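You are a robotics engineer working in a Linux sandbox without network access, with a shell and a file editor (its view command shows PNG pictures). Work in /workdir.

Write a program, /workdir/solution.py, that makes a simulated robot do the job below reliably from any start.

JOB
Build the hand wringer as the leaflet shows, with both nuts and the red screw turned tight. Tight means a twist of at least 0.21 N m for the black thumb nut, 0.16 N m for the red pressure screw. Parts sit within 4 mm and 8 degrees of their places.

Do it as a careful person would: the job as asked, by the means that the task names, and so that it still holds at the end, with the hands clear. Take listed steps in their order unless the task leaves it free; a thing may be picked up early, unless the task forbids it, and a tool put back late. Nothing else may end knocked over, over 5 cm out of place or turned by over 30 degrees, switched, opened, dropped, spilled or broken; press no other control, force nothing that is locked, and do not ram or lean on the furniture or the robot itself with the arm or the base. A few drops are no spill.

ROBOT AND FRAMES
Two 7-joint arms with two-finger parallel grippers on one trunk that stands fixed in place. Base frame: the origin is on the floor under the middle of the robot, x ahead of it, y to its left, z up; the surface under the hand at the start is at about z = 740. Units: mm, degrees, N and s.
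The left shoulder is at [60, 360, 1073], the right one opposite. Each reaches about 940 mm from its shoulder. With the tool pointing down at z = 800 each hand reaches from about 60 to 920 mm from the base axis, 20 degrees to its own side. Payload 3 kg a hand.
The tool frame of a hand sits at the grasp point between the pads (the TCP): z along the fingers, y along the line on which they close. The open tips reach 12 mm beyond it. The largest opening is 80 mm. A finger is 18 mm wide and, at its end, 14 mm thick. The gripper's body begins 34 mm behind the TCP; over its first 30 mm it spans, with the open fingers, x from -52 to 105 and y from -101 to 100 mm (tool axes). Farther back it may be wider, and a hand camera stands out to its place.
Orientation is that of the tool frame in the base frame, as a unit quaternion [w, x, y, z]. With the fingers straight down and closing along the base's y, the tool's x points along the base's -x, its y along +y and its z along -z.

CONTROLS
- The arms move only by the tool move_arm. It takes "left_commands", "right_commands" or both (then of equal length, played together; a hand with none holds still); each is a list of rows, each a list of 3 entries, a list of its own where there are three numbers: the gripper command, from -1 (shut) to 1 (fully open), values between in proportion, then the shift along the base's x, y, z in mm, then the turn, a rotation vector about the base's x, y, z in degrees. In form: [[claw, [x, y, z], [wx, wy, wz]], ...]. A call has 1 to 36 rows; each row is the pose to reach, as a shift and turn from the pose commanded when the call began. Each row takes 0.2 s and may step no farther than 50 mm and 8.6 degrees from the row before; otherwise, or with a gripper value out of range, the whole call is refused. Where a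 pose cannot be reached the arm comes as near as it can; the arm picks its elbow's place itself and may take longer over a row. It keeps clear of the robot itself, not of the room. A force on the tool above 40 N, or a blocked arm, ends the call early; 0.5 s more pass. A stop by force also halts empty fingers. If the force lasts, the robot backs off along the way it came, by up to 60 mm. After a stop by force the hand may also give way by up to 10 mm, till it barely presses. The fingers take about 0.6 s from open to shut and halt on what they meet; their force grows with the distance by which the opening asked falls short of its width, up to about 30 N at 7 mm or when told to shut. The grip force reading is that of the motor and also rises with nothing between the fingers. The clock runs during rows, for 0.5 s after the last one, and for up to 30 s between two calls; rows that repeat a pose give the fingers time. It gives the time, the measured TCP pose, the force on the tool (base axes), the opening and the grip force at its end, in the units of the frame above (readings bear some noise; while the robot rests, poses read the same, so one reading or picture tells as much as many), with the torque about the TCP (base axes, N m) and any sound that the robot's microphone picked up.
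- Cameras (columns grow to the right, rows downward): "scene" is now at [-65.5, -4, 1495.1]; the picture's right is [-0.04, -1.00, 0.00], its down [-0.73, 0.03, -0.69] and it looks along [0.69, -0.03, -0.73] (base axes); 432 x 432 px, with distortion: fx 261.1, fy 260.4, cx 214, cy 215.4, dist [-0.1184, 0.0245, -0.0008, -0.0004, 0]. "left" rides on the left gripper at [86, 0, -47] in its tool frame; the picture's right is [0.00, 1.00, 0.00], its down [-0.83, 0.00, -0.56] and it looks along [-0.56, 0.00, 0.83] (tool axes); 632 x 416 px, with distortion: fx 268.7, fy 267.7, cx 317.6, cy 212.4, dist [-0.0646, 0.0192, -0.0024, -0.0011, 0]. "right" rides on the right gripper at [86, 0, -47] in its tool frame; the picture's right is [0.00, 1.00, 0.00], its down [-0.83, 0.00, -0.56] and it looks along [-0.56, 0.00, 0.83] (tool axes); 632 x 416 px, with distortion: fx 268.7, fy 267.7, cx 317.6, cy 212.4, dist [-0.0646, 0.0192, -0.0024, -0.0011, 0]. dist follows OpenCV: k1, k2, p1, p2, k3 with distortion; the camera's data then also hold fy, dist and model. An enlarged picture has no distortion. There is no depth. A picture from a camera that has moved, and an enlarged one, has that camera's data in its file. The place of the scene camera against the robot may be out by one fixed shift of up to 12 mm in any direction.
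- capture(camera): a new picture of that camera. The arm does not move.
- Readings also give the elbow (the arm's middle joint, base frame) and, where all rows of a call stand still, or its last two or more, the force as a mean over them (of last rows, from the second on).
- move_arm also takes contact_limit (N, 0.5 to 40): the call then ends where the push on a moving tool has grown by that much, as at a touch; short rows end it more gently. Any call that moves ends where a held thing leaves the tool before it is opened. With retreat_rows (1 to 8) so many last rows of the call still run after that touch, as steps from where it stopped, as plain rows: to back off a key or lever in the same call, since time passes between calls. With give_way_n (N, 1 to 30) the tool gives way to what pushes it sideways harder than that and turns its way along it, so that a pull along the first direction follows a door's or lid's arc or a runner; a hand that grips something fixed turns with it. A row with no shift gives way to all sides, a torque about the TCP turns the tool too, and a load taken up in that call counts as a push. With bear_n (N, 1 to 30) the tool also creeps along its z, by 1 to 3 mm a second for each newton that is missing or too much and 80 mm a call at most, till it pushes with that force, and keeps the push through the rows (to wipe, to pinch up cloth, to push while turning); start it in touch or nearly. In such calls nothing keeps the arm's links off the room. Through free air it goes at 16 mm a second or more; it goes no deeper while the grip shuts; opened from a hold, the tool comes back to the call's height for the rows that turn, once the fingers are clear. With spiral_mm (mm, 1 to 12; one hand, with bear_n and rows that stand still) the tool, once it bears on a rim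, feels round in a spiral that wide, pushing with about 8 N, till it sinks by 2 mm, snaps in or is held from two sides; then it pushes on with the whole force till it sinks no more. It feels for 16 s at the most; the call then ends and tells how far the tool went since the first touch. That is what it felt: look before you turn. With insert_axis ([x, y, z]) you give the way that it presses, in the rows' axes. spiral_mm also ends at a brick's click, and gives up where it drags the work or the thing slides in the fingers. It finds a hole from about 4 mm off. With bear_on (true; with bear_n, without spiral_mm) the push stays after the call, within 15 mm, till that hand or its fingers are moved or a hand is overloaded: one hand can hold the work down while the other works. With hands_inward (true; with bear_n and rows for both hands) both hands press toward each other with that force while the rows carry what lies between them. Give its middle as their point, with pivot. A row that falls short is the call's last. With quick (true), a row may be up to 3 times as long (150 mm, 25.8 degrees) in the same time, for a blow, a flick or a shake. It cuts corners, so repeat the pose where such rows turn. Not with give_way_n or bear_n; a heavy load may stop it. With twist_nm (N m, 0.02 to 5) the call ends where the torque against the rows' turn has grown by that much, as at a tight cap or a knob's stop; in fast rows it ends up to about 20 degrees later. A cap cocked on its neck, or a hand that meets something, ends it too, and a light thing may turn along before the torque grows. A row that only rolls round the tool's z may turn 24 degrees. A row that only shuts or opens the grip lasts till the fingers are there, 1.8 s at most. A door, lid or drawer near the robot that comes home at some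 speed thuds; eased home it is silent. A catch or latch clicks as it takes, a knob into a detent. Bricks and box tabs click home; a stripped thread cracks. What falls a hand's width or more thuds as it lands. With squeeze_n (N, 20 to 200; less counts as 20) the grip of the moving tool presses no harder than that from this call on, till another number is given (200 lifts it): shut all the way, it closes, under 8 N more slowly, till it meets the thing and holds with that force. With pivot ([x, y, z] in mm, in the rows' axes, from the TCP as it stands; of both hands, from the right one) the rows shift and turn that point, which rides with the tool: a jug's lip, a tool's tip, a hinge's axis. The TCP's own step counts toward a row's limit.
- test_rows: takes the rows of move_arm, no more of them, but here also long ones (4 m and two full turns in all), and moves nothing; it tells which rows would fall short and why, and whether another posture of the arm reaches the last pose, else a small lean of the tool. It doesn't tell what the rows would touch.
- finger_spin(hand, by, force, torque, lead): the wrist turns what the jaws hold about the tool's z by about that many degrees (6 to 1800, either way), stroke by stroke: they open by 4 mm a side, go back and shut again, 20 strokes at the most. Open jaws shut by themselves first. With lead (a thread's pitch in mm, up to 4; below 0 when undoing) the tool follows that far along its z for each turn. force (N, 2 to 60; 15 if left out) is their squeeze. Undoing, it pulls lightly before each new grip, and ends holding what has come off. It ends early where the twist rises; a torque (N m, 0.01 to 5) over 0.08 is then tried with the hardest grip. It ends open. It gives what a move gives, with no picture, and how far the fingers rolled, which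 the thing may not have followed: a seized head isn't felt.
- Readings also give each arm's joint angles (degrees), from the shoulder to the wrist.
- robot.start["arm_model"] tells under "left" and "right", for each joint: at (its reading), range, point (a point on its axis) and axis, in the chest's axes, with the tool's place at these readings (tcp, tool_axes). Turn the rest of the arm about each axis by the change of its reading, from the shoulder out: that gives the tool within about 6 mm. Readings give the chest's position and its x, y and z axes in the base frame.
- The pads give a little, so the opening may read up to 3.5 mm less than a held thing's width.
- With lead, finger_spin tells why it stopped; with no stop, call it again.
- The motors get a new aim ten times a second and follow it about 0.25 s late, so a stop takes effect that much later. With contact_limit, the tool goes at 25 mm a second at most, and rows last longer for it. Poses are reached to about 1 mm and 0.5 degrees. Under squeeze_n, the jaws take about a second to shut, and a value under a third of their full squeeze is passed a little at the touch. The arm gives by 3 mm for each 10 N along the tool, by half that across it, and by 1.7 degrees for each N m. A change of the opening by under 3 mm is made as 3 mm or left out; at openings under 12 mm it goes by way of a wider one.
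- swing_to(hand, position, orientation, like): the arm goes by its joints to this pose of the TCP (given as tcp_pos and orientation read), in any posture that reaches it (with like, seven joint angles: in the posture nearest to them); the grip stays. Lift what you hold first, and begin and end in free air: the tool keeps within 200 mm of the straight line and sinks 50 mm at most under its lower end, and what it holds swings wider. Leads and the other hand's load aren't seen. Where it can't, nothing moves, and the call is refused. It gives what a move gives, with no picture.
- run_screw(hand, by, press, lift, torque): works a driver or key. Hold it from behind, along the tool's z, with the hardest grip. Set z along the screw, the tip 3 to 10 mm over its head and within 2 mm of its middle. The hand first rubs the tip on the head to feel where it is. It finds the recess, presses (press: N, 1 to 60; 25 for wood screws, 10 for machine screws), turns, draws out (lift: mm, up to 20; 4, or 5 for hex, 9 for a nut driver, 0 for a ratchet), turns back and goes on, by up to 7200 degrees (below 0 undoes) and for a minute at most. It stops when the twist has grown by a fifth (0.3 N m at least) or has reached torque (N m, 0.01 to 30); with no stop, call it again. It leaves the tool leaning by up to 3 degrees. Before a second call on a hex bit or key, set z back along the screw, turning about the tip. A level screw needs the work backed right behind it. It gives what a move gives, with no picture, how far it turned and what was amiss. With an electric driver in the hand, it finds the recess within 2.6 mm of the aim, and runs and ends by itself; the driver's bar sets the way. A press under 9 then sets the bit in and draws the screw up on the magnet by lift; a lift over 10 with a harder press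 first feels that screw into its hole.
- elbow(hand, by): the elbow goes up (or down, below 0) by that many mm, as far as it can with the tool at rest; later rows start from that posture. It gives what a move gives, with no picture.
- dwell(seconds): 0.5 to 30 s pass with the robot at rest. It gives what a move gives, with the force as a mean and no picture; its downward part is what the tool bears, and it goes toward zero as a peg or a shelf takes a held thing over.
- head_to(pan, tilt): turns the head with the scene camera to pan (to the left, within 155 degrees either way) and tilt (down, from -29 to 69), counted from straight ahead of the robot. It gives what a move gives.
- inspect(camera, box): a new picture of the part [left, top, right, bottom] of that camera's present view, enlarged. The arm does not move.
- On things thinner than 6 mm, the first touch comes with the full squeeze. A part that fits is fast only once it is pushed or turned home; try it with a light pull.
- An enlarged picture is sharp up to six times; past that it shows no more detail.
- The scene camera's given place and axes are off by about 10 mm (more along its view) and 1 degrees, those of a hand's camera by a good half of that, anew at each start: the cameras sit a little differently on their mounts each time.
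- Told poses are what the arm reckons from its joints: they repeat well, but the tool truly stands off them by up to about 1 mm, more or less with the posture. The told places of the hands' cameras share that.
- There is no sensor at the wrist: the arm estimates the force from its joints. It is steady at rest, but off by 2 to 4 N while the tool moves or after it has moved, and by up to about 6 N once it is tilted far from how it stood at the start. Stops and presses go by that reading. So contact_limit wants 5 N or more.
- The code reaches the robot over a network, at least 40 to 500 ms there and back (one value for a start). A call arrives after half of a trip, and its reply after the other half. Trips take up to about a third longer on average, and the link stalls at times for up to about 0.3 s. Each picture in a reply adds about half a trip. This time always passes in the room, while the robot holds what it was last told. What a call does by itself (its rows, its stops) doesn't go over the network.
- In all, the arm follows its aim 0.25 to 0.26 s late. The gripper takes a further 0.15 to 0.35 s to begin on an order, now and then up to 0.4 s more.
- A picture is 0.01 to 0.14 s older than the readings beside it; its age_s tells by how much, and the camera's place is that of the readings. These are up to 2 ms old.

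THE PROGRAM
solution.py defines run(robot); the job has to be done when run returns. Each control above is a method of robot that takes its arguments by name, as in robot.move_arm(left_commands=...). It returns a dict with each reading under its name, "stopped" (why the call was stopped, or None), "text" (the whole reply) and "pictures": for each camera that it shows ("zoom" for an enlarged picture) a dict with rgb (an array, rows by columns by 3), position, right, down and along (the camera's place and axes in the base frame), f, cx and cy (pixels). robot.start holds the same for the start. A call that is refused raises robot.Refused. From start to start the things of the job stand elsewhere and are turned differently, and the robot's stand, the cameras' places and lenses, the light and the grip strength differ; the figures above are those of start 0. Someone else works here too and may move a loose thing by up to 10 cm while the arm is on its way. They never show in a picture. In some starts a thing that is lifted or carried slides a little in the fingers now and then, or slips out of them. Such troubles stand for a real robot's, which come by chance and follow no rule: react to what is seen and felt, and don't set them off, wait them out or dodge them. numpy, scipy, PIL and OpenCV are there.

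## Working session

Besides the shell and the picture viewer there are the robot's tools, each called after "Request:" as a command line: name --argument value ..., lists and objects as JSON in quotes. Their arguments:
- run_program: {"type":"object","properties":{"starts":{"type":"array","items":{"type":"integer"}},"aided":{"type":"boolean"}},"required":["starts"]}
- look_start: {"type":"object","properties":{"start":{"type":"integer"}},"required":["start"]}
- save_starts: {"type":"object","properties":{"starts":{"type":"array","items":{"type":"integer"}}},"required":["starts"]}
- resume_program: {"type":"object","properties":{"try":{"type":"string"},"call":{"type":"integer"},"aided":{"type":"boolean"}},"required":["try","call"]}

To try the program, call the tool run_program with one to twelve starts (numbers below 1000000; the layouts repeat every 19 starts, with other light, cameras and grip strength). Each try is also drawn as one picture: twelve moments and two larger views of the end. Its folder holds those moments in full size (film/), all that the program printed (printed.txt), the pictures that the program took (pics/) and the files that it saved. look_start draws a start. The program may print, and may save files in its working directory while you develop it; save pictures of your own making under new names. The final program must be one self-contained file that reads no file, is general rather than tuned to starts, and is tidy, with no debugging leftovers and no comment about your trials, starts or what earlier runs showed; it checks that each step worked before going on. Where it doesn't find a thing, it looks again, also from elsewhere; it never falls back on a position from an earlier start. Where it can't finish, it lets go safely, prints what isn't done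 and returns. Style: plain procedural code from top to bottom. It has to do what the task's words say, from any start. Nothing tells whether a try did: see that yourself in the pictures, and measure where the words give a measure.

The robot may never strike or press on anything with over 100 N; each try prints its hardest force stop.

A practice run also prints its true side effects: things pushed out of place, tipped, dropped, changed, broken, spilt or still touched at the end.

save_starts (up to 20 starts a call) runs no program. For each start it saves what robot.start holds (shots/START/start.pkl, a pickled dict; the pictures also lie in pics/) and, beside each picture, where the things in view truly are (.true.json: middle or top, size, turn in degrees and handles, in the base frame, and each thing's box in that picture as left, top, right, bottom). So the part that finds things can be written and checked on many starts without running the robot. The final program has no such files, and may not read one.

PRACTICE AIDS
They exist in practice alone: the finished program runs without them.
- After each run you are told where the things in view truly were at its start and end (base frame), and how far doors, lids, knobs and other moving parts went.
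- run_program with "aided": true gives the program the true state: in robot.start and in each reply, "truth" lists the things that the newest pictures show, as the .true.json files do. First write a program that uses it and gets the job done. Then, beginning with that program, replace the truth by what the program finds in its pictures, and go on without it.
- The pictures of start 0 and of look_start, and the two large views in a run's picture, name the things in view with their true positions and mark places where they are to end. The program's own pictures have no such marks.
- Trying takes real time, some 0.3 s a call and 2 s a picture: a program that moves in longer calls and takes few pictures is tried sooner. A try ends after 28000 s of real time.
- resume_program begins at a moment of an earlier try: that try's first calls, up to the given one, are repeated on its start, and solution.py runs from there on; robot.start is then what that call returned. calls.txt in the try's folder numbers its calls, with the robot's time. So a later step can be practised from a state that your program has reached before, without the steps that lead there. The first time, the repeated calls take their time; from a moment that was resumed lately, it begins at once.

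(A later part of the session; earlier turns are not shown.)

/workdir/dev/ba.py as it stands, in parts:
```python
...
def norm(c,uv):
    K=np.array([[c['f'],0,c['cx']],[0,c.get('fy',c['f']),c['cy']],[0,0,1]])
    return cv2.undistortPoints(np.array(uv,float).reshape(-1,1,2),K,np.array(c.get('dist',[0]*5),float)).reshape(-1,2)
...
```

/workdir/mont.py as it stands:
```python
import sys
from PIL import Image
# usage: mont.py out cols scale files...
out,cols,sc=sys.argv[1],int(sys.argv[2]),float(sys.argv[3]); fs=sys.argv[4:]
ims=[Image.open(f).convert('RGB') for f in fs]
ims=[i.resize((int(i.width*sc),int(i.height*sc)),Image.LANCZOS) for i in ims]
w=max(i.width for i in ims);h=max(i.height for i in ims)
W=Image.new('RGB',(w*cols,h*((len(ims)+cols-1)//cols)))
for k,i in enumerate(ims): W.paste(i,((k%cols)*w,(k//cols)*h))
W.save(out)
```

View /workdir/pics/m.png

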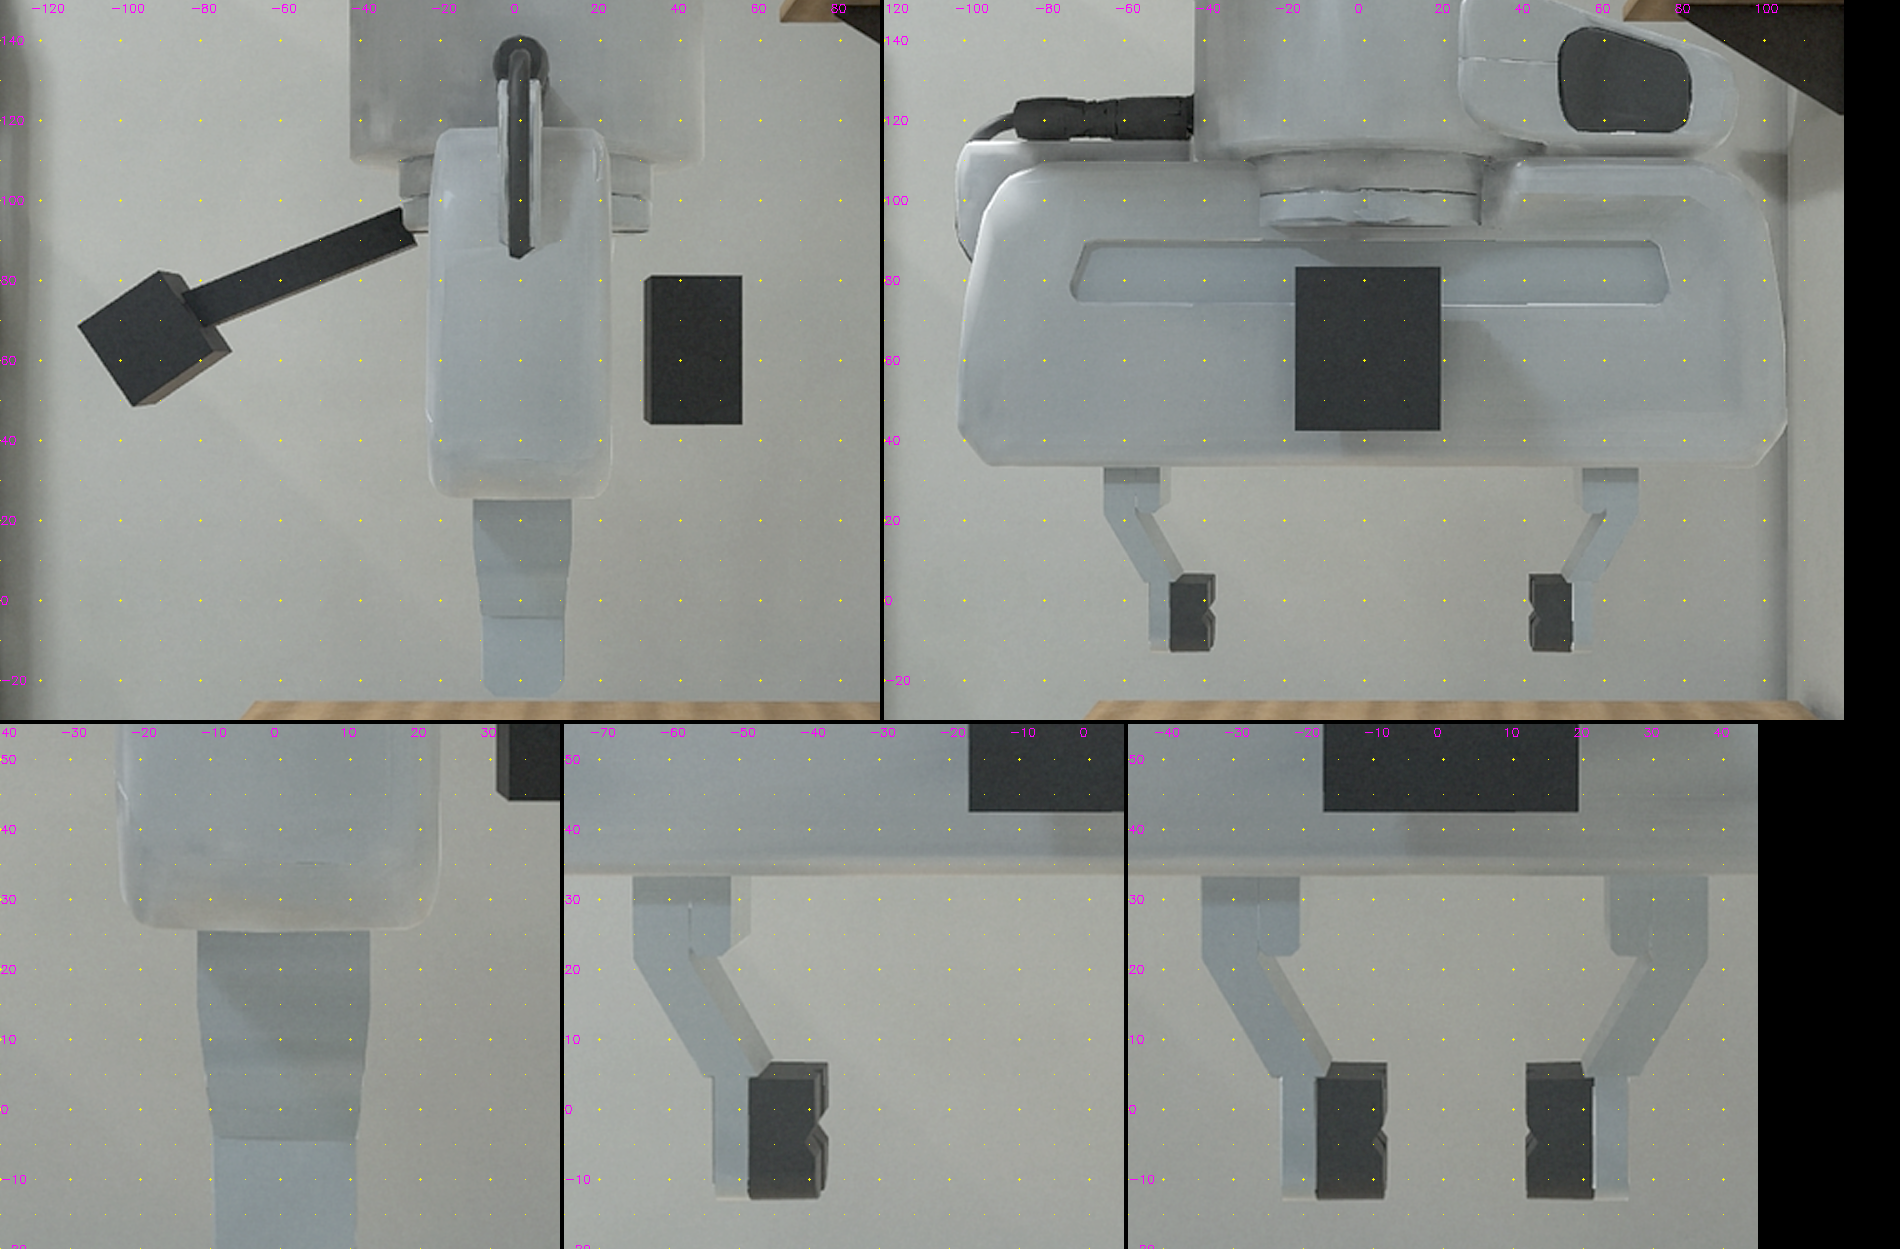

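```bash
cd /workdir
cat > dev/base1.py <<'E'
import numpy as np, pickle, time
from scipy.spatial.transform import Rotation as Rot
S={}
DOWN=np.diag([-1.,1,-1])
def rz(a): return Rot.from_euler('z',a,degrees=True).as_matrix()
def ry(a): return Rot.from_euler('y',a,degrees=True).as_matrix()
def rx(a): return Rot.from_euler('x',a,degrees=True).as_matrix()
def log(*a):
    with open('log.txt','a') as f: print(*a,file=f)
def pose(h):
    r=S['r']; q=r[h+'_orientation']
    return np.array(r[h+'_tcp_pos'],float),Rot.from_quat([q[1],q[2],q[3],q[0]]).as_matrix()
def init(robot):
    S['robot']=robot; S['r']=robot.start; S['g']={h:robot.start[h+'_opening'] if robot.start[h+'_grip_force']<10 else 0 for h in ('left','right')}; S['c']={h:pose(h) for h in ('left','right')}
def extra(r):
    return [l for l in r['text'].split('\n') if not l.startswith(('left','right','chest','head','time'))]
def rep(h,tag):
    r=S['r']; log(r['time_s'],h[0],tag,r[h+'_tcp_pos'],'F',r[h+'_contact_force'],'M',r[h+'_moment'],'o',r[h+'_opening'],r[h+'_grip_force'],r['stopped'] or '',extra(r) or '')
def go(h,p=None,Rm=None,g=None,step=35,hold=0,**kw):
    p0,R0=S['c'][h]
    if Rm is None: Rm=R0
    if p is None: p=p0
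    if g is not None: S['g'][h]=g
    d=np.array(p,float)-p0; w=Rot.from_matrix(Rm@R0.T).as_rotvec(degrees=True)
    n=int(max(1,np.ceil(np.linalg.norm(d)/step),np.ceil(np.linalg.norm(w)/8)))
    rows=[[S['g'][h]/40-1,(d*k/n).tolist(),(w*k/n).tolist()] for k in range(1,n+1)]
    rows+=rows[-1:]*hold
    S['r']=S['robot'].move_arm(**{h+'_commands':rows},**kw)
    S['c'][h]=pose(h) if S['r']['stopped'] or 'bear_n' in kw else (np.array(p,float),Rm)
    rep(h,np.round(p,1).tolist())
    return S['r']
def truth(name):
    r=S['robot'].capture(camera='scene')
    log('   TRUTH',[(t['name'],t['centre'],t['yaw'],t['tilt']) for t in r['truth'] if name in t['name']])
    return [t for t in r['truth'] if name in t['name']]
def szoom(X,rad):
    c=S['robot'].start['pictures']['scene'] if 'scene' in S['robot'].start['pictures'] else S['robot'].capture(camera='scene')['pictures']['scene']
    v=np.array(X)-c['position']; d=v@c['along']; u=c['cx']+c['f']*(v@c['right'])/d; w=c['cy']+c['f']*(v@c['down'])/d; r=rad*c['f']/d
    S['robot'].inspect(camera='scene',box=[int(u-r),int(w-r),int(u+r),int(w+r)])
def pp(h,name,p,Rp,w,q,Rq,hover,rel,top=1030):
    p=np.array(p,float); q=np.array(q,float); up=np.array([0,0,1.])
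    go(h,[p[0],p[1],top],Rp,g=w); go(h,p+40*up); truth(name); go(h,p,step=10); go(h,g=0)
    go(h,p+40*up,step=15); go(h,[p[0],p[1],top]); go(h,[q[0],q[1],top],Rq); go(h,q+hover*up,hold=2)
    go(h,q-2*up,step=5,contact_limit=10); szoom(F+[0,0,860],190)
    go(h,g=rel); go(h,S['c'][h][0]+30*up,step=10); go(h,[q[0],q[1],top]); go(h,[p[0],p[1],top],Rp); truth(name); szoom(F+[0,0,860],190)
E
cat > dev/e5.py <<'E'
F=np.array([515,-50,0.])
def run(robot):
    init(robot)
    go('left',[450,330,1090]); go('right',[450,-400,1060])
    pp('right','gutter',F+[-90,-435,766],DOWN,72,F+[0,0,776],rz(90)@DOWN,25,66)
    pp('right','crank',F+[-150,5,773],rz(90)@DOWN,66,F+[0,-10,830],rz(90)@DOWN,60,56)
    go('right',[450,-400,1060],DOWN)
    pp('left','apron',F+[-95,315,766],DOWN,64,F+[62,0,845],rz(-90)@DOWN,22,54)
    pp('left','apron',F+[-95,397,766],DOWN,64,F+[-62,0,845],rz(-90)@DOWN,22,54)
    pp('left','plain',F+[-90,226,773],DOWN,62,F+[0,0,872],rz(-90)@DOWN,25,54)
    truth('crank')
E
cat dev/base1.py dev/e5.py > solution.py
```

```text
(no output)
```

Request:
run_program --starts '[2]' --aided true

```text
start 2: the program ran to its end; ended at 146 s after 89 calls; force stops 4, the hardest at 73 N; side effects: none; picture: runs/007_start2/film.png
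truly, at the start (base frame, mm): drip gutter middle [425.0, -485.0, 761.0], turned 0.0 degrees; crank roller middle [344.0, -72.0, 765.0], turned -90.0 degrees; plain roller middle [425.0, 176.0, 770.0], turned 0.0 degrees; bearing block middle [600.0, 350.0, 764.0], turned -90.0 degrees; red spring middle [600.0, 230.0, 761.0], turned -90.0 degrees; apron board middle [420.0, 265.0, 759.0], turned 0.0 degrees; bearing block middle [600.0, 290.0, 764.0], turned -90.0 degrees; red spring middle [600.0, 175.0, 761.0], turned -90.0 degrees; apron board middle [420.0, 347.0, 759.0], turned 0.0 degrees; black pressure beam middle [425.0, -310.0, 761.0], turned 0.0 degrees; green top bar middle [425.0, -392.0, 766.0], turned 0.0 degrees; black thumb nut middle [600.0, -330.0, 756.0], turned -90.0 degrees; black thumb nut middle [615.0, -423.0, 756.0], turned -128.0 degrees; red pressure screw middle [595.0, -480.0, 784.0], turned -90.0 degrees; screw holder middle [595.0, -480.0, 769.0], turned -90.0 degrees; wringer frame middle [515.0, -50.0, 860.0], turned -90.0 degrees
truly, at the end (base frame, mm): drip gutter middle [515.0, -50.0, 772.0], turned 90.0 degrees; crank roller middle [520.0, -87.0, 806.0], turned -90.0 degrees; plain roller middle [425.0, 176.0, 770.0], turned 0.0 degrees; bearing block middle [600.0, 350.0, 764.0], turned -90.0 degrees; red spring middle [600.0, 230.0, 761.0], turned -90.0 degrees; apron board middle [577.0, -51.0, 838.0], turned -90.0 degrees; bearing block middle [600.0, 290.0, 764.0], turned -90.0 degrees; red spring middle [600.0, 175.0, 761.0], turned -90.0 degrees; apron board middle [453.0, -51.0, 838.0], turned -90.0 degrees; black pressure beam middle [425.0, -310.0, 761.0], turned 0.0 degrees; green top bar middle [425.0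, -392.0, 766.0], turned 0.0 degrees; black thumb nut middle [600.0, -330.0, 756.0], turned -90.0 degrees; black thumb nut middle [615.0, -423.0, 756.0], turned -128.0 degrees; red pressure screw middle [595.0, -480.0, 784.0], turned -90.0 degrees; screw holder middle [595.0, -480.0, 769.0], turned -90.0 degrees; wringer frame middle [515.0, -50.0, 860.0], turned -90.0 degrees
```

```bash
cd /workdir; grep -n -E "TRUTH|\['|stop" runs/007_start2/log.txt | cut -c1-330
```

```text
5:   TRUTH [('drip gutter', [425.0, -485.0, 761.0], 0.0, 0)]
6:9.3 r [425.0, -485.0, 766.0] [424.5, -485.5, 767.5] F [0.8, 1.2, -0.9] M [-0.03, 0.05, -0.03] o 71.9 0.1 stopped in row 4 (right hand): the force on the tool passed its limit at 73 N (the readings are from after the stop); the commanded pose is now the measured one ['stops so far: 1, the hardest at 73 N', 'stopped in row 4 (ri
7:11.2 r [424.5, -485.5, 767.5] [424.3, -485.6, 767.4] F [0.5, 2.2, 0.7] M [-0.14, -0.03, 0.14] o 56.0 27.6  ['stops so far: 1, the hardest at 73 N']
8:12.6 r [425.0, -485.0, 806.0] [424.7, -484.8, 805.5] F [0.6, 1.1, -1.9] M [-0.04, 0.02, -0.05] o 56.0 28.0  ['stops so far: 1, the hardest at 73 N']
9:14.7 r [425.0, -485.0, 1030.0] [424.8, -485.3, 1029.8] F [0.9, 1.7, -1.7] M [-0.11, 0.03, 0.04] o 56.0 27.8  ['stops so far: 1, the hardest at 73 N']
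10:18.0 r [515.0, -50.0, 1030.0] [514.7, -49.8, 1029.6] F [0.8, -0.4, -1.2] M [0.15, 0.01, 0.04] o 56.0 28.2  ['stops so far: 1, the hardest at 73 N']
11:20.6 r [515.0, -50.0, 801.0] [515.0, -50.1, 800.3] F [0.1, 1.9, -1.3] M [-0.16, -0.25, -0.01] o 56.0 27.4  ['stops so far: 1, the hardest at 73 N']
12:22.7 r [515.0, -50.0, 774.0] [514.8, -50.4, 778.0] F [1.0, 1.9, 1.7] M [0.03, 0.0, 0.11] o 56.0 28.7 stopped in row 6 (right hand): the force on the tool changed by as much as was asked; the commanded pose now lies on the row's line, as far along as the tool got ['stops so far: 1, the hardest at 73 N', "stopped in row 6 (righ
13:24.4 r [514.8, -50.4, 778.0] [514.8, -50.4, 778.0] F [0.9, 1.8, 1.7] M [-0.08, -0.04, 0.11] o 66.1 0.2  ['stops so far: 1, the hardest at 73 N']
14:25.8 r [514.8, -50.4, 808.0] [515.2, -51.1, 807.9] F [0.1, 2.2, -0.1] M [-0.07, 0.05, 0.05] o 66.1 0.1  ['stops so far: 1, the hardest at 73 N']
15:27.9 r [515.0, -50.0, 1030.0] [514.8, -49.7, 1030.1] F [0.6, 1.9, -0.3] M [-0.18, 0.01, 0.02] o 66.1 0.0  ['stops so far: 1, the hardest at 73 N']
16:31.6 r [425.0, -485.0, 1030.0] [424.6, -485.1, 1029.9] F [1.6, 1.4, 1.4] M [0.03, 0.22, -0.04] o 66.1 0.1  ['stops so far: 1, the hardest at 73 N']
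17:   TRUTH [('drip gutter', [515.0, -50.0, 772.0], 90.0, 0)]
18:35.8 r [365.0, -45.0, 1030.0] [364.5, -44.9, 1030.1] F [2.1, 0.4, -0.4] M [-0.02, 0.03, 0.04] o 66.1 0.1  ['stops so far: 1, the hardest at 73 N']
19:37.9 r [365.0, -45.0, 813.0] [365.3, -44.6, 813.0] F [1.3, -0.7, 1.1] M [0.2, 0.08, -0.08] o 66.1 0.2  ['stops so far: 1, the hardest at 73 N']
20:   TRUTH [('crank roller', [344.0, -72.0, 766.0], -90.0, 78)]
21:39.8 r [365.0, -45.0, 773.0] [365.1, -44.9, 772.9] F [0.2, 2.0, 1.4] M [-0.2, -0.11, 0.17] o 66.1 0.0  ['stops so far: 1, the hardest at 73 N']
22:41.7 r [365.0, -45.0, 773.0] [364.9, -45.0, 773.3] F [0.0, 2.1, 1.4] M [-0.49, -0.12, 0.12] o 41.5 27.3  ['stops so far: 1, the hardest at 73 N']
23:43.1 r [365.0, -45.0, 813.0] [365.3, -45.0, 812.7] F [1.4, 1.0, -7.3] M [-0.07, -0.01, 0.07] o 41.5 27.3  ['stops so far: 1, the hardest at 73 N']
24:45.3 r [365.0, -45.0, 1030.0] [365.6, -45.1, 1030.0] F [-0.4, 1.2, -5.4] M [-0.03, -0.05, -0.05] o 41.5 27.9  ['stops so far: 1, the hardest at 73 N']
25:47.0 r [515.0, -60.0, 1030.0] [515.5, -60.2, 1029.8] F [-0.4, 1.5, -4.3] M [-0.11, -0.23, 0.05] o 41.5 27.8  ['stops so far: 1, the hardest at 73 N']
26:48.9 r [515.0, -60.0, 890.0] [514.7, -60.2, 889.8] F [0.8, 1.1, -4.6] M [-0.08, 0.03, 0.0] o 41.5 28.1  ['stops so far: 1, the hardest at 73 N']
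27:52.3 r [515.0, -60.0, 828.0] [515.1, -60.0, 830.0] F [-0.2, 1.1, 0.4] M [0.13, 0.15, 0.28] o 41.5 28.0  ['stops so far: 1, the hardest at 73 N']
28:54.7 r [515.0, -60.0, 828.0] [514.8, -60.3, 830.3] F [0.3, 1.8, 0.7] M [-0.14, -0.1, 0.03] o 55.7 0.0  ['stops so far: 1, the hardest at 73 N']
29:56.1 r [515.0, -60.0, 858.0] [515.2, -59.8, 858.0] F [1.0, 1.8, -1.7] M [-0.22, -0.07, -0.03] o 55.7 0.0  ['stops so far: 1, the hardest at 73 N']
30:57.8 r [515.0, -60.0, 1030.0] [515.0, -59.9, 1030.6] F [0.7, 2.1, -0.2] M [-0.17, 0.15, -0.02] o 55.7 0.1  ['stops so far: 1, the hardest at 73 N']
31:59.6 r [365.0, -45.0, 1030.0] [365.1, -44.8, 1029.4] F [2.0, 2.1, 0.8] M [-0.1, 0.13, 0.02] o 55.7 0.0  ['stops so far: 1, the hardest at 73 N']
32:   TRUTH [('crank roller', [520.0, -87.0, 806.0], -90.0, 11)]
33:63.5 r [450, -400, 1060] [450.0, -400.5, 1060.2] F [0.1, 3.6, -0.8] M [-0.26, 0.06, -0.05] o 55.7 0.0  ['stops so far: 1, the hardest at 73 N']
34:64.9 l [420.0, 265.0, 1030.0] [420.1, 264.4, 1030.0] F [1.7, 1.0, -0.1] M [-0.07, 0.04, -0.04] o 64.1 0.1  ['stops so far: 1, the hardest at 73 N']
35:67.0 l [420.0, 265.0, 806.0] [420.2, 265.2, 806.1] F [0.4, -0.6, 1.0] M [0.18, 0.08, 0.16] o 64.1 0.1  ['stops so far: 1, the hardest at 73 N']
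36:   TRUTH [('apron board', [420.0, 265.0, 759.0], 0.0, 0), ('apron board', [420.0, 347.0, 759.0], 0.0, 0)]
37:68.9 l [420.0, 265.0, 766.0] [419.7, 265.0, 765.9] F [2.0, 0.3, -0.8] M [0.22, 0.26, 0.04] o 64.1 0.1  ['stops so far: 1, the hardest at 73 N']
38:71.1 l [420.0, 265.0, 766.0] [419.6, 265.0, 765.9] F [1.4, -0.7, -0.4] M [0.35, 0.02, 0.02] o 49.6 28.1  ['stops so far: 1, the hardest at 73 N']
39:72.4 l [420.0, 265.0, 806.0] [419.3, 264.9, 805.9] F [2.7, 1.2, -2.1] M [0.05, 0.2, 0.0] o 49.6 28.1  ['stops so far: 1, the hardest at 73 N']
40:74.6 l [420.0, 265.0, 1030.0] [419.9, 265.1, 1030.0] F [2.4, -0.3, -3.2] M [0.11, 0.22, 0.03] o 49.6 28.1  ['stops so far: 1, the hardest at 73 N']
41:77.7 l [577.0, -50.0, 1030.0] [576.5, -50.4, 1030.5] F [2.0, 1.1, -2.0] M [-0.02, 0.19, -0.15] o 49.6 28.3  ['stops so far: 1, the hardest at 73 N']
42:79.9 l [577.0, -50.0, 867.0] [576.8, -50.1, 867.2] F [3.3, 0.3, -0.8] M [0.15, 0.29, 0.02] o 49.6 27.7  ['stops so far: 1, the hardest at 73 N']
43:81.6 l [577.0, -50.0, 843.0] [576.9, -50.0, 844.5] F [0.8, 1.0, 1.1] M [0.35, 0.29, 0.24] o 49.6 27.9  ['stops so far: 1, the hardest at 73 N']
44:83.4 l [577.0, -50.0, 843.0] [577.1, -50.3, 843.4] F [2.0, -0.1, -0.5] M [0.22, 0.04, 0.05] o 53.4 0.1  ['stops so far: 1, the hardest at 73 N']
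45:84.8 l [577.0, -50.0, 873.0] [576.3, -50.3, 873.3] F [1.9, 0.3, -1.6] M [0.14, 0.06, -0.1] o 53.4 0.0  ['stops so far: 1, the hardest at 73 N']
46:86.5 l [577.0, -50.0, 1030.0] [576.5, -50.1, 1029.7] F [0.7, 0.5, -0.3] M [-0.11, -0.04, 0.01] o 53.4 0.1  ['stops so far: 1, the hardest at 73 N']
47:89.6 l [420.0, 265.0, 1030.0] [419.6, 264.9, 1029.5] F [2.0, 0.2, -2.5] M [0.02, 0.21, 0.17] o 53.4 0.1  ['stops so far: 1, the hardest at 73 N']
48:   TRUTH [('apron board', [577.0, -51.0, 838.0], -90.0, 0), ('apron board', [420.0, 347.0, 759.0], 0.0, 0)]
49:91.7 l [420.0, 347.0, 1030.0] [419.7, 346.9, 1030.0] F [-0.3, 0.0, -0.3] M [0.18, -0.19, 0.16] o 63.5 0.0  ['stops so far: 1, the hardest at 73 N']
50:93.8 l [420.0, 347.0, 806.0] [419.9, 346.8, 805.9] F [1.1, 1.5, -1.1] M [-0.08, 0.09, 0.09] o 63.5 0.0  ['stops so far: 1, the hardest at 73 N']
51:   TRUTH [('apron board', [577.0, -51.0, 838.0], -90.0, 0), ('apron board', [420.0, 347.0, 759.0], 0.0, 0)]
52:96.0 l [420.0, 347.0, 766.0] [419.4, 347.0, 766.9] F [2.0, 0.9, -1.0] M [-0.07, 0.14, -0.1] o 63.5 0.0 stopped in row 4 (left hand): the force on the tool passed its limit at 44 N (the readings are from after the stop); the commanded pose is now the measured one ['stops so far: 2, the hardest at 73 N', 'stopped in row 4 (left
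53:97.9 l [419.4, 347.0, 766.9] [419.2, 347.1, 767.0] F [1.4, 0.8, -1.1] M [0.03, 0.1, -0.02] o 49.6 28.0  ['stops so far: 2, the hardest at 73 N']
54:99.2 l [420.0, 347.0, 806.0] [420.4, 346.3, 805.9] F [-0.1, -0.8, -2.7] M [0.16, 0.03, -0.03] o 49.6 27.0  ['stops so far: 2, the hardest at 73 N']
55:101.4 l [420.0, 347.0, 1030.0] [420.0, 347.0, 1030.3] F [1.3, 0.9, -2.3] M [0.01, 0.23, 0.0] o 49.6 28.6  ['stops so far: 2, the hardest at 73 N']
56:104.8 l [453.0, -50.0, 1030.0] [452.6, -51.1, 1029.4] F [1.6, -0.1, -2.5] M [0.25, 0.13, -0.06] o 49.6 27.8  ['stops so far: 2, the hardest at 73 N']
57:106.9 l [453.0, -50.0, 867.0] [453.0, -50.2, 866.7] F [1.5, 1.3, -0.4] M [-0.03, 0.05, 0.09] o 49.6 28.0  ['stops so far: 2, the hardest at 73 N']
58:108.9 l [453.0, -50.0, 843.0] [453.3, -50.2, 845.7] F [0.0, 0.5, -0.6] M [0.0, -0.04, 0.1] o 49.6 27.8 stopped in row 5 (left hand): the force on the tool changed by as much as was asked; the commanded pose now lies on the row's line, as far along as the tool got ['stops so far: 2, the hardest at 73 N', "stopped in row 5 (lef
59:110.4 l [453.3, -50.2, 845.7] [453.4, -50.2, 845.7] F [0.3, 0.2, -0.7] M [0.07, 0.1, 0.06] o 53.4 0.1  ['stops so far: 2, the hardest at 73 N']
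60:111.8 l [453.3, -50.2, 875.7] [453.2, -50.4, 876.0] F [0.5, -0.5, -1.2] M [0.19, -0.03, -0.18] o 53.4 0.0  ['stops so far: 2, the hardest at 73 N']
61:113.5 l [453.0, -50.0, 1030.0] [452.9, -49.9, 1029.9] F [2.9, 0.2, -1.8] M [0.24, 0.22, 0.07] o 53.4 0.1  ['stops so far: 2, the hardest at 73 N']
62:116.8 l [420.0, 347.0, 1030.0] [419.4, 347.3, 1030.4] F [2.4, -1.1, -0.8] M [0.22, 0.16, 0.01] o 53.4 0.1  ['stops so far: 2, the hardest at 73 N']
63:   TRUTH [('apron board', [577.0, -51.0, 838.0], -90.0, 0), ('apron board', [453.0, -51.0, 838.0], -90.0, 0)]
64:119.5 l [425.0, 176.0, 1030.0] [424.4, 175.0, 1029.8] F [2.4, 0.2, -1.1] M [0.13, 0.11, 0.02] o 61.5 0.0  ['stops so far: 2, the hardest at 73 N']
65:121.6 l [425.0, 176.0, 813.0] [425.0, 175.9, 812.9] F [2.3, -0.3, -0.5] M [-0.15, 0.21, -0.02] o 61.5 0.1  ['stops so far: 2, the hardest at 73 N']
66:   TRUTH [('plain roller', [425.0, 176.0, 770.0], 0.0, 2)]
67:123.5 l [425.0, 176.0, 773.0] [429.5, 171.7, 801.1] F [2.5, -0.9, -0.4] M [0.16, 0.14, -0.01] o 61.5 0.0 stopped in row 4 (left hand): the force on the tool passed its limit at 53 N (the readings are from after the stop); the commanded pose is now the measured one ['stops so far: 3, the hardest at 73 N', 'stopped in row 4 (le
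68:125.2 l [429.5, 171.7, 801.1] [429.0, 173.8, 803.7] F [2.1, 1.4, -0.2] M [0.12, 0.15, -0.03] o 0.0 21.4 stopped in row 1 (left hand): the force on the tool passed its limit at 40 N (the readings are from after the stop); the commanded pose is now the measured one ['stops so far: 4, the hardest at 73 N', 'stopped in row 1 (lef
69:126.7 l [425.0, 176.0, 813.0] [425.1, 176.3, 812.1] F [1.3, -0.9, -1.0] M [0.34, 0.13, -0.08] o 0.0 0.0  ['stops so far: 4, the hardest at 73 N']
70:129.0 l [425.0, 176.0, 1030.0] [425.6, 176.4, 1030.0] F [2.2, -0.5, -0.3] M [0.23, 0.14, 0.12] o 0.0 0.1  ['stops so far: 4, the hardest at 73 N']
71:132.1 l [515.0, -50.0, 1030.0] [515.2, -50.1, 1029.4] F [0.3, -0.1, -0.2] M [-0.02, 0.0, 0.1] o 0.0 0.0  ['stops so far: 4, the hardest at 73 N']
72:134.1 l [515.0, -50.0, 897.0] [515.7, -49.9, 897.1] F [0.6, 0.1, -0.1] M [0.08, 0.0, 0.01] o 0.0 0.1  ['stops so far: 4, the hardest at 73 N']
73:136.1 l [515.0, -50.0, 870.0] [515.8, -49.8, 869.3] F [2.7, 0.7, 0.3] M [0.05, 0.21, 0.11] o 0.0 0.1  ['stops so far: 4, the hardest at 73 N']
74:138.3 l [515.0, -50.0, 870.0] [515.8, -49.9, 869.7] F [2.6, 0.6, 0.3] M [0.06, 0.18, 0.11] o 53.9 0.1  ['stops so far: 4, the hardest at 73 N']
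75:139.6 l [515.0, -50.0, 900.0] [515.7, -49.9, 899.9] F [2.9, 0.7, -1.3] M [0.07, 0.19, 0.01] o 53.9 0.2  ['stops so far: 4, the hardest at 73 N']
76:141.2 l [515.0, -50.0, 1030.0] [515.4, -49.4, 1030.7] F [2.0, -1.6, -1.0] M [0.24, 0.02, 0.04] o 53.9 0.1  ['stops so far: 4, the hardest at 73 N']
77:144.3 l [425.0, 176.0, 1030.0] [425.2, 176.1, 1029.7] F [1.8, 0.7, 0.1] M [0.01, 0.26, 0.1] o 53.9 0.0  ['stops so far: 4, the hardest at 73 N']
78:   TRUTH [('plain roller', [425.0, 176.0, 770.0], 0.0, 2)]
79:   TRUTH [('crank roller', [520.0, -87.0, 806.0], -90.0, 11)]
```

```bash
cd /workdir
sed -n 70,76p runs/007_start2/calls.txt
python3 - <<'E'
s=open('/workdir/dev/base1.py').read()
s=s.replace("('left','right','chest','head','time')","('left','right','chest','head','time','stop')").replace("r['stopped'] or '',extra","(r['stopped'] or '')[:90],extra")
s=s.replace("go(h,p,step=10); go(h,g=0)","go(h,p,step=5,contact_limit=8); go(h,g=0)").replace("truth(name); go(h,p,step","go(h,p,step")
open('/workdir/dev/base1.py','w').write(s)
E
cat > dev/e5.py <<'E'
F=np.array([515,-50,0.])
def run(robot):
    init(robot)
    go('left',F+[-90,300,1030],rz(-90)@DOWN)
    pp('left','plain',F+[-110,226,773],rz(-179.9)@DOWN,62,F+[0,-20,872],rz(-90)@DOWN,25,54)
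    A=ry(-6)@rz(-179.9)@DOWN; B=ry(6)@DOWN
    pp('left','block',F+[85,340,769]-3*A[:,2]*[1,1,0],A,40,F+[0,127,914]-3*A[:,2]*[1,1,0],A,58,34)
    go('left',F+[0,300,1030],rz(-90)@DOWN)
    pp('left','block',F+[85,400,769]-3*B[:,2]*[1,1,0],B,40,F+[0,-127,914]-3*B[:,2]*[1,1,0],B,58,34)
    pp('left','spring',F+[85,280,770]-3*B[:,2]*[1,1,0],B,40,F+[0,-127,916]-3*B[:,2]*[1,1,0],B,58,34)
    go('left',F+[0,300,1030],rz(-90)@DOWN)
    pp('left','spring',F+[85,225,770]-3*A[:,2]*[1,1,0],rz(-60)@ry(6)@DOWN,40,F+[0,127,916]-3*A[:,2]*[1,1,0],A,58,34)
    go('left',[450,330,1090],rz(-90)@DOWN)
    pp('right','beam',F+[-90,-260,765],DOWN,60,F+[0,0,929],rz(90)@DOWN,60,54)
    pp('right','top bar',F+[-90,-342,766],DOWN,74,F+[0,0,956],rz(90)@DOWN,34,74)
    truth('e')
E
cat dev/base1.py dev/e5.py > solution.py
```

```text
70 117.1 s capture
71 117.6 s inspect
72 119.5 s move_arm
73 121.6 s move_arm
74 121.8 s capture
75 123.5 s move_arm
76 125.2 s move_arm
```

Request:
resume_program --try "007_start2" --call 71 --aided true

```text
start 2: the program ran to its end; ended at 329 s after 131 calls; force stops 2, the hardest at 73 N; side effects: none; picture: runs/008_start2/film.png
truly, at the start (base frame, mm): drip gutter middle [425.0, -485.0, 761.0], turned 0.0 degrees; crank roller middle [344.0, -72.0, 765.0], turned -90.0 degrees; plain roller middle [425.0, 176.0, 770.0], turned 0.0 degrees; bearing block middle [600.0, 350.0, 764.0], turned -90.0 degrees; red spring middle [600.0, 230.0, 761.0], turned -90.0 degrees; apron board middle [420.0, 265.0, 759.0], turned 0.0 degrees; bearing block middle [600.0, 290.0, 764.0], turned -90.0 degrees; red spring middle [600.0, 175.0, 761.0], turned -90.0 degrees; apron board middle [420.0, 347.0, 759.0], turned 0.0 degrees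; black pressure beam middle [425.0, -310.0, 761.0], turned 0.0 degrees; green top bar middle [425.0, -392.0, 766.0], turned 0.0 degrees; black thumb nut middle [600.0, -330.0, 756.0], turned -90.0 degrees; black thumb nut middle [615.0, -423.0, 756.0], turned -128.0 degrees; red pressure screw middle [595.0, -480.0, 784.0], turned -90.0 degrees; screw holder middle [595.0, -480.0, 769.0], turned -90.0 degrees; wringer frame middle [515.0, -50.0, 860.0], turned -90.0 degrees
truly, at the end (base frame, mm): drip gutter middle [515.0, -50.0, 772.0], turned 90.0 degrees; crank roller middle [519.0, -87.0, 806.0], turned -90.0 degrees; plain roller middle [514.0, -51.0, 869.0], turned 90.0 degrees; bearing block middle [515.0, -178.0, 889.0], turned -90.0 degrees; red spring middle [516.0, -177.0, 906.0], turned -90.0 degrees; apron board middle [577.0, -51.0, 838.0], turned -90.0 degrees; bearing block middle [515.0, 78.0, 889.0], turned -90.0 degrees; red spring middle [600.0, 175.0, 761.0], turned -90.0 degrees; apron board middle [453.0, -51.0, 838.0], turned -90.0 degrees; black pressure beam middle [515.0, -50.0, 918.0], turned 90.0 degrees; green top bar middle [514.0, -50.0, 956.0], turned 90.0 degrees; black thumb nut middle [600.0, -330.0, 756.0], turned -90.0 degrees; black thumb nut middle [615.0, -423.0, 756.0], turned -128.0 degrees; red pressure screw middle [595.0, -480.0, 784.0], turned -90.0 degrees; screw holder middle [595.0, -480.0, 769.0], turned -90.0 degrees; wringer leaflet middle [793.0, -445.0, 873.0], turned -87.0 degrees
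```

```bash
cd /workdir; ls runs; grep -E "TRUTH|\['|stop| 2[0-9]\.[0-9]  $" runs/008*/log.txt | awk '/TRUTH|stop|\[\x27/{print;next}{k=$(NF-1); if(k!=l)print; l=k}' | cut -c1-220
```

```text
002_start0
003_start0
004_start1
005_start5
006_start5
007_start2
008_start2
130.4 l [405.0, 176.0, 773.0] [404.9, 175.7, 772.9] F [2.7, -1.7, -0.2] M [0.31, 0.22, 0.06] o 41.5 28.0  
   TRUTH [('plain roller', [514.0, -51.0, 869.0], 90.0, 2)]
159.7 l [599.7, 290.0, 769.0] [600.3, 289.3, 768.2] F [0.6, 0.4, -0.1] M [0.23, 0.14, -0.03] o 13.3 27.3  
168.5 l [514.7, 77.0, 912.0] [515.0, 76.1, 963.8] F [1.7, -0.2, -0.2] M [0.1, 0.0, 0.0] o 13.3 28.1 stopped in row 4 (left hand): the force on the tool changed by as much as was asked; the c 
   TRUTH [('bearing block', [600.0, 350.0, 764.0], -90.0, 0), ('bearing block', [515.0, 78.0, 889.0], -90.0, 3)]
   TRUTH [('bearing block', [515.0, -178.0, 889.0], -89.0, 3), ('bearing block', [515.0, 78.0, 889.0], -90.0, 3)]
218.1 l [600.3, 230.0, 770.0] [600.3, 230.3, 770.3] F [1.9, -1.0, -1.2] M [0.04, 0.24, 0.0] o 21.5 28.5  
   TRUTH [('red spring', [516.0, -177.0, 906.0], -90.0, 3), ('red spring', [600.0, 175.0, 761.0], -90.0, 0)]
247.3 l [599.7, 175.0, 770.0] [602.5, 173.7, 802.7] F [1.6, 1.1, -0.5] M [-0.05, 0.02, 0.14] o 40.3 0.1 stopped in row 5 (left hand): the arm was blocked (forearm on something outside); the comm ['the left forearm leant 
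248.6 l [602.5, 173.7, 802.7] [602.9, 173.6, 802.8] F [2.0, 0.5, -0.5] M [0.0, 0.02, 0.17] o 0.0 20.2  ['the left forearm leant on something, up to 18 N', 'hardest press of base, trunk or arm so far: 57 N']
249.6 l [599.7, 175.0, 810.0] [600.3, 175.7, 809.1] F [1.2, 1.1, -1.4] M [0.11, 0.08, -0.06] o 0.0 20.1  ['the left forearm leant on something, up to 18 N', 'hardest press of base, trunk or arm so far: 57 N']
251.7 l [599.7, 175.0, 1030.0] [599.9, 175.9, 1030.2] F [0.7, 1.2, -0.9] M [0.12, -0.09, 0.08] o 0.0 19.6  ['hardest press of base, trunk or arm so far: 57 N']
255.4 l [514.7, 77.0, 1030.0] [515.2, 77.4, 1029.1] F [2.3, 1.1, 0.3] M [0.11, 0.2, 0.1] o 0.0 19.9  ['hardest press of base, trunk or arm so far: 57 N']
256.9 l [514.7, 77.0, 974.0] [515.1, 76.6, 973.3] F [2.3, -0.1, -0.9] M [0.07, 0.01, 0.2] o 0.0 19.7  ['hardest press of base, trunk or arm so far: 57 N']
260.5 l [514.7, 77.0, 914.0] [515.5, 76.7, 916.9] F [2.2, 1.3, 1.2] M [-0.04, 0.3, -0.01] o 0.0 20.2 stopped in row 12 (left hand): the force on the tool changed by as much as was asked; the  ['hardest press of base, tru
262.5 l [515.5, 76.7, 916.9] [515.7, 77.2, 916.6] F [1.0, 1.1, -0.6] M [-0.04, 0.04, -0.17] o 33.9 0.1  ['hardest press of base, trunk or arm so far: 57 N']
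263.9 l [515.5, 76.7, 946.9] [515.1, 77.2, 946.6] F [-0.3, 1.0, -0.1] M [0.02, 0.09, 0.06] o 33.9 0.2  ['hardest press of base, trunk or arm so far: 57 N']
265.2 l [514.7, 77.0, 1030.0] [513.8, 77.5, 1029.3] F [2.2, 0.5, -2.9] M [0.05, 0.2, -0.08] o 33.9 0.0  ['hardest press of base, trunk or arm so far: 57 N']
268.9 l [599.7, 175.0, 1030.0] [600.0, 175.3, 1029.5] F [2.3, -0.5, -1.2] M [0.04, 0.11, 0.01] o 33.9 0.0  ['hardest press of base, trunk or arm so far: 57 N']
   TRUTH [('red spring', [516.0, -177.0, 906.0], -90.0, 3), ('red spring', [600.0, 175.0, 761.0], -90.0, 0)]
272.2 l [450, 330, 1090] [449.3, 330.3, 1089.8] F [2.8, -1.0, 0.5] M [0.39, 0.17, -0.06] o 33.9 0.1  ['hardest press of base, trunk or arm so far: 57 N']
273.6 r [425.0, -310.0, 1030.0] [423.9, -309.8, 1029.2] F [0.9, 0.3, -0.6] M [0.04, 0.03, 0.08] o 59.7 0.1  ['hardest press of base, trunk or arm so far: 57 N']
275.8 r [425.0, -310.0, 805.0] [424.1, -310.0, 805.3] F [0.0, 2.7, 1.0] M [-0.23, -0.11, 0.11] o 59.7 0.1  ['hardest press of base, trunk or arm so far: 57 N']
278.1 r [425.0, -310.0, 765.0] [424.6, -309.7, 764.9] F [0.7, 0.0, 2.0] M [-0.25, -0.07, 0.06] o 59.7 0.1  ['hardest press of base, trunk or arm so far: 57 N']
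279.9 r [425.0, -310.0, 765.0] [424.5, -309.8, 765.0] F [0.9, -0.1, 1.8] M [-0.2, -0.02, 0.06] o 41.8 28.3  ['hardest press of base, trunk or arm so far: 57 N']
281.3 r [425.0, -310.0, 805.0] [424.1, -310.2, 804.8] F [0.9, 0.7, -2.2] M [0.02, 0.18, -0.04] o 41.8 27.8  ['hardest press of base, trunk or arm so far: 57 N']
283.4 r [425.0, -310.0, 1030.0] [424.0, -310.0, 1029.6] F [0.2, 2.3, -0.4] M [-0.17, -0.13, 0.01] o 41.8 27.9  ['hardest press of base, trunk or arm so far: 57 N']
286.6 r [515.0, -50.0, 1030.0] [514.3, -49.8, 1030.6] F [0.8, 0.0, -1.3] M [-0.07, -0.06, 0.02] o 41.8 27.9  ['hardest press of base, trunk or arm so far: 57 N']
288.1 r [515.0, -50.0, 989.0] [514.6, -50.2, 989.1] F [1.2, 1.3, 0.6] M [-0.09, 0.11, 0.24] o 41.8 27.5  ['hardest press of base, trunk or arm so far: 57 N']
291.4 r [515.0, -50.0, 927.0] [514.9, -49.9, 927.9] F [-0.9, 0.6, 1.1] M [-0.21, -0.16, 0.13] o 41.8 28.3  ['hardest press of base, trunk or arm so far: 57 N']
293.5 r [515.0, -50.0, 927.0] [514.8, -50.5, 927.3] F [-0.3, 1.6, 1.1] M [-0.06, -0.17, 0.14] o 53.6 0.1  ['hardest press of base, trunk or arm so far: 57 N']
294.9 r [515.0, -50.0, 957.0] [514.5, -50.1, 957.1] F [-1.3, 2.3, -1.2] M [-0.25, -0.16, -0.04] o 53.6 0.0  ['hardest press of base, trunk or arm so far: 57 N']
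296.3 r [515.0, -50.0, 1030.0] [514.2, -50.0, 1030.3] F [1.0, 1.5, -0.7] M [-0.15, -0.03, 0.03] o 53.6 0.1  ['hardest press of base, trunk or arm so far: 57 N']
299.4 r [425.0, -310.0, 1030.0] [424.7, -309.7, 1029.5] F [0.0, 2.5, 0.8] M [-0.16, -0.01, 0.03] o 53.6 0.1  ['hardest press of base, trunk or arm so far: 57 N']
   TRUTH [('black pressure beam', [515.0, -50.0, 918.0], 90.0, 4)]
301.9 r [425.0, -392.0, 1030.0] [424.7, -392.5, 1030.3] F [0.2, 1.3, -0.1] M [-0.05, -0.08, -0.06] o 73.7 0.0  ['hardest press of base, trunk or arm so far: 57 N']
304.2 r [425.0, -392.0, 806.0] [424.5, -392.0, 805.9] F [0.0, 2.2, 0.0] M [-0.24, -0.02, 0.23] o 73.7 0.1  ['hardest press of base, trunk or arm so far: 57 N']
306.5 r [425.0, -392.0, 766.0] [425.4, -391.7, 766.5] F [0.8, 1.3, 1.5] M [0.03, -0.05, 0.09] o 73.7 0.1  ['hardest press of base, trunk or arm so far: 57 N']
308.3 r [425.0, -392.0, 766.0] [424.4, -391.8, 766.2] F [0.3, 1.9, 0.6] M [-0.08, -0.03, 0.11] o 58.9 27.8  ['hardest press of base, trunk or arm so far: 57 N']
309.7 r [425.0, -392.0, 806.0] [424.3, -392.0, 805.9] F [-0.7, -0.1, -1.9] M [-0.09, -0.07, 0.05] o 58.9 27.9  ['hardest press of base, trunk or arm so far: 57 N']
311.8 r [425.0, -392.0, 1030.0] [424.4, -392.2, 1029.8] F [0.6, 1.8, -3.3] M [-0.11, -0.05, -0.08] o 58.9 28.0  ['hardest press of base, trunk or arm so far: 57 N']
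315.1 r [515.0, -50.0, 1030.0] [515.0, -50.1, 1029.9] F [1.4, 1.4, -2.7] M [-0.05, 0.09, 0.03] o 58.9 27.6  ['hardest press of base, trunk or arm so far: 57 N']
316.7 r [515.0, -50.0, 990.0] [514.7, -50.2, 990.2] F [-0.4, 2.2, -1.4] M [-0.06, -0.14, 0.08] o 58.9 27.5  ['hardest press of base, trunk or arm so far: 57 N']
319.0 r [515.0, -50.0, 954.0] [514.6, -50.5, 956.1] F [-0.4, -0.7, 2.7] M [-0.1, 0.09, 0.17] o 58.9 28.0  ['hardest press of base, trunk or arm so far: 57 N']
321.4 r [515.0, -50.0, 954.0] [514.4, -50.7, 956.2] F [-0.4, -0.6, 0.5] M [0.08, -0.05, 0.19] o 73.7 0.2  ['hardest press of base, trunk or arm so far: 57 N']
322.8 r [515.0, -50.0, 984.0] [514.7, -50.1, 983.9] F [0.4, 1.6, -0.4] M [-0.11, 0.02, 0.05] o 73.7 0.1  ['hardest press of base, trunk or arm so far: 57 N']
324.0 r [515.0, -50.0, 1030.0] [514.6, -50.0, 1029.8] F [1.4, 0.9, -1.3] M [-0.03, 0.14, 0.03] o 73.7 0.1  ['hardest press of base, trunk or arm so far: 57 N']
327.8 r [425.0, -392.0, 1030.0] [424.9, -391.7, 1029.9] F [1.4, 1.5, -0.2] M [-0.14, 0.0, 0.02] o 73.7 0.1  ['hardest press of base, trunk or arm so far: 57 N']
   TRUTH [('green top bar', [514.0, -50.0, 956.0], 90.0, 0)]
   TRUTH [('drip gutter', [515.0, -50.0, 772.0], 90.0, 0), ('crank roller', [519.0, -87.0, 806.0], -90.0, 8), ('plain roller', [514.0, -51.0, 869.0], 90.0, 8), ('bearing block', [515.0, -178.0, 889.0], -90.0, 3), ('red s
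```

```bash
cd /workdir; grep -E " (91[24]\.0)\] " runs/008_start2/log.txt | cut -c1-170; python3 mont.py pics/m.png 4 1 $(ls runs/008_start2/pics/*zoom.png | sed -n '3p;5p;7p;8p;11p;12p;13p;14p'); python3 -c "
from PIL import Image; print(Image.open('runs/008_start2/film.png').size)"
```

```text
168.5 l [514.7, 77.0, 912.0] [515.0, 76.1, 963.8] F [1.7, -0.2, -0.2] M [0.1, 0.0, 0.0] o 13.3 28.1 stopped in row 4 (left hand): the force on the tool changed by as much
200.6 l [515.3, -177.0, 912.0] [515.2, -176.5, 912.3] F [1.0, -0.3, -1.3] M [0.19, -0.06, -0.01] o 13.3 27.9  
202.8 l [515.3, -177.0, 912.0] [515.2, -176.6, 912.6] F [1.3, -0.2, 0.2] M [0.13, 0.04, 0.01] o 34.2 0.1  
229.4 l [515.3, -177.0, 914.0] [515.1, -176.3, 915.4] F [2.1, 1.8, 3.0] M [0.03, 0.08, 0.03] o 21.5 28.7  
231.6 l [515.3, -177.0, 914.0] [515.1, -176.5, 914.4] F [1.3, 1.1, 0.1] M [0.08, 0.0, 0.01] o 34.5 0.1  
260.5 l [514.7, 77.0, 914.0] [515.5, 76.7, 916.9] F [2.2, 1.3, 1.2] M [-0.04, 0.3, -0.01] o 0.0 20.2 stopped in row 12 (left hand): the force on the tool changed by as mu
(1280, 1000)
```

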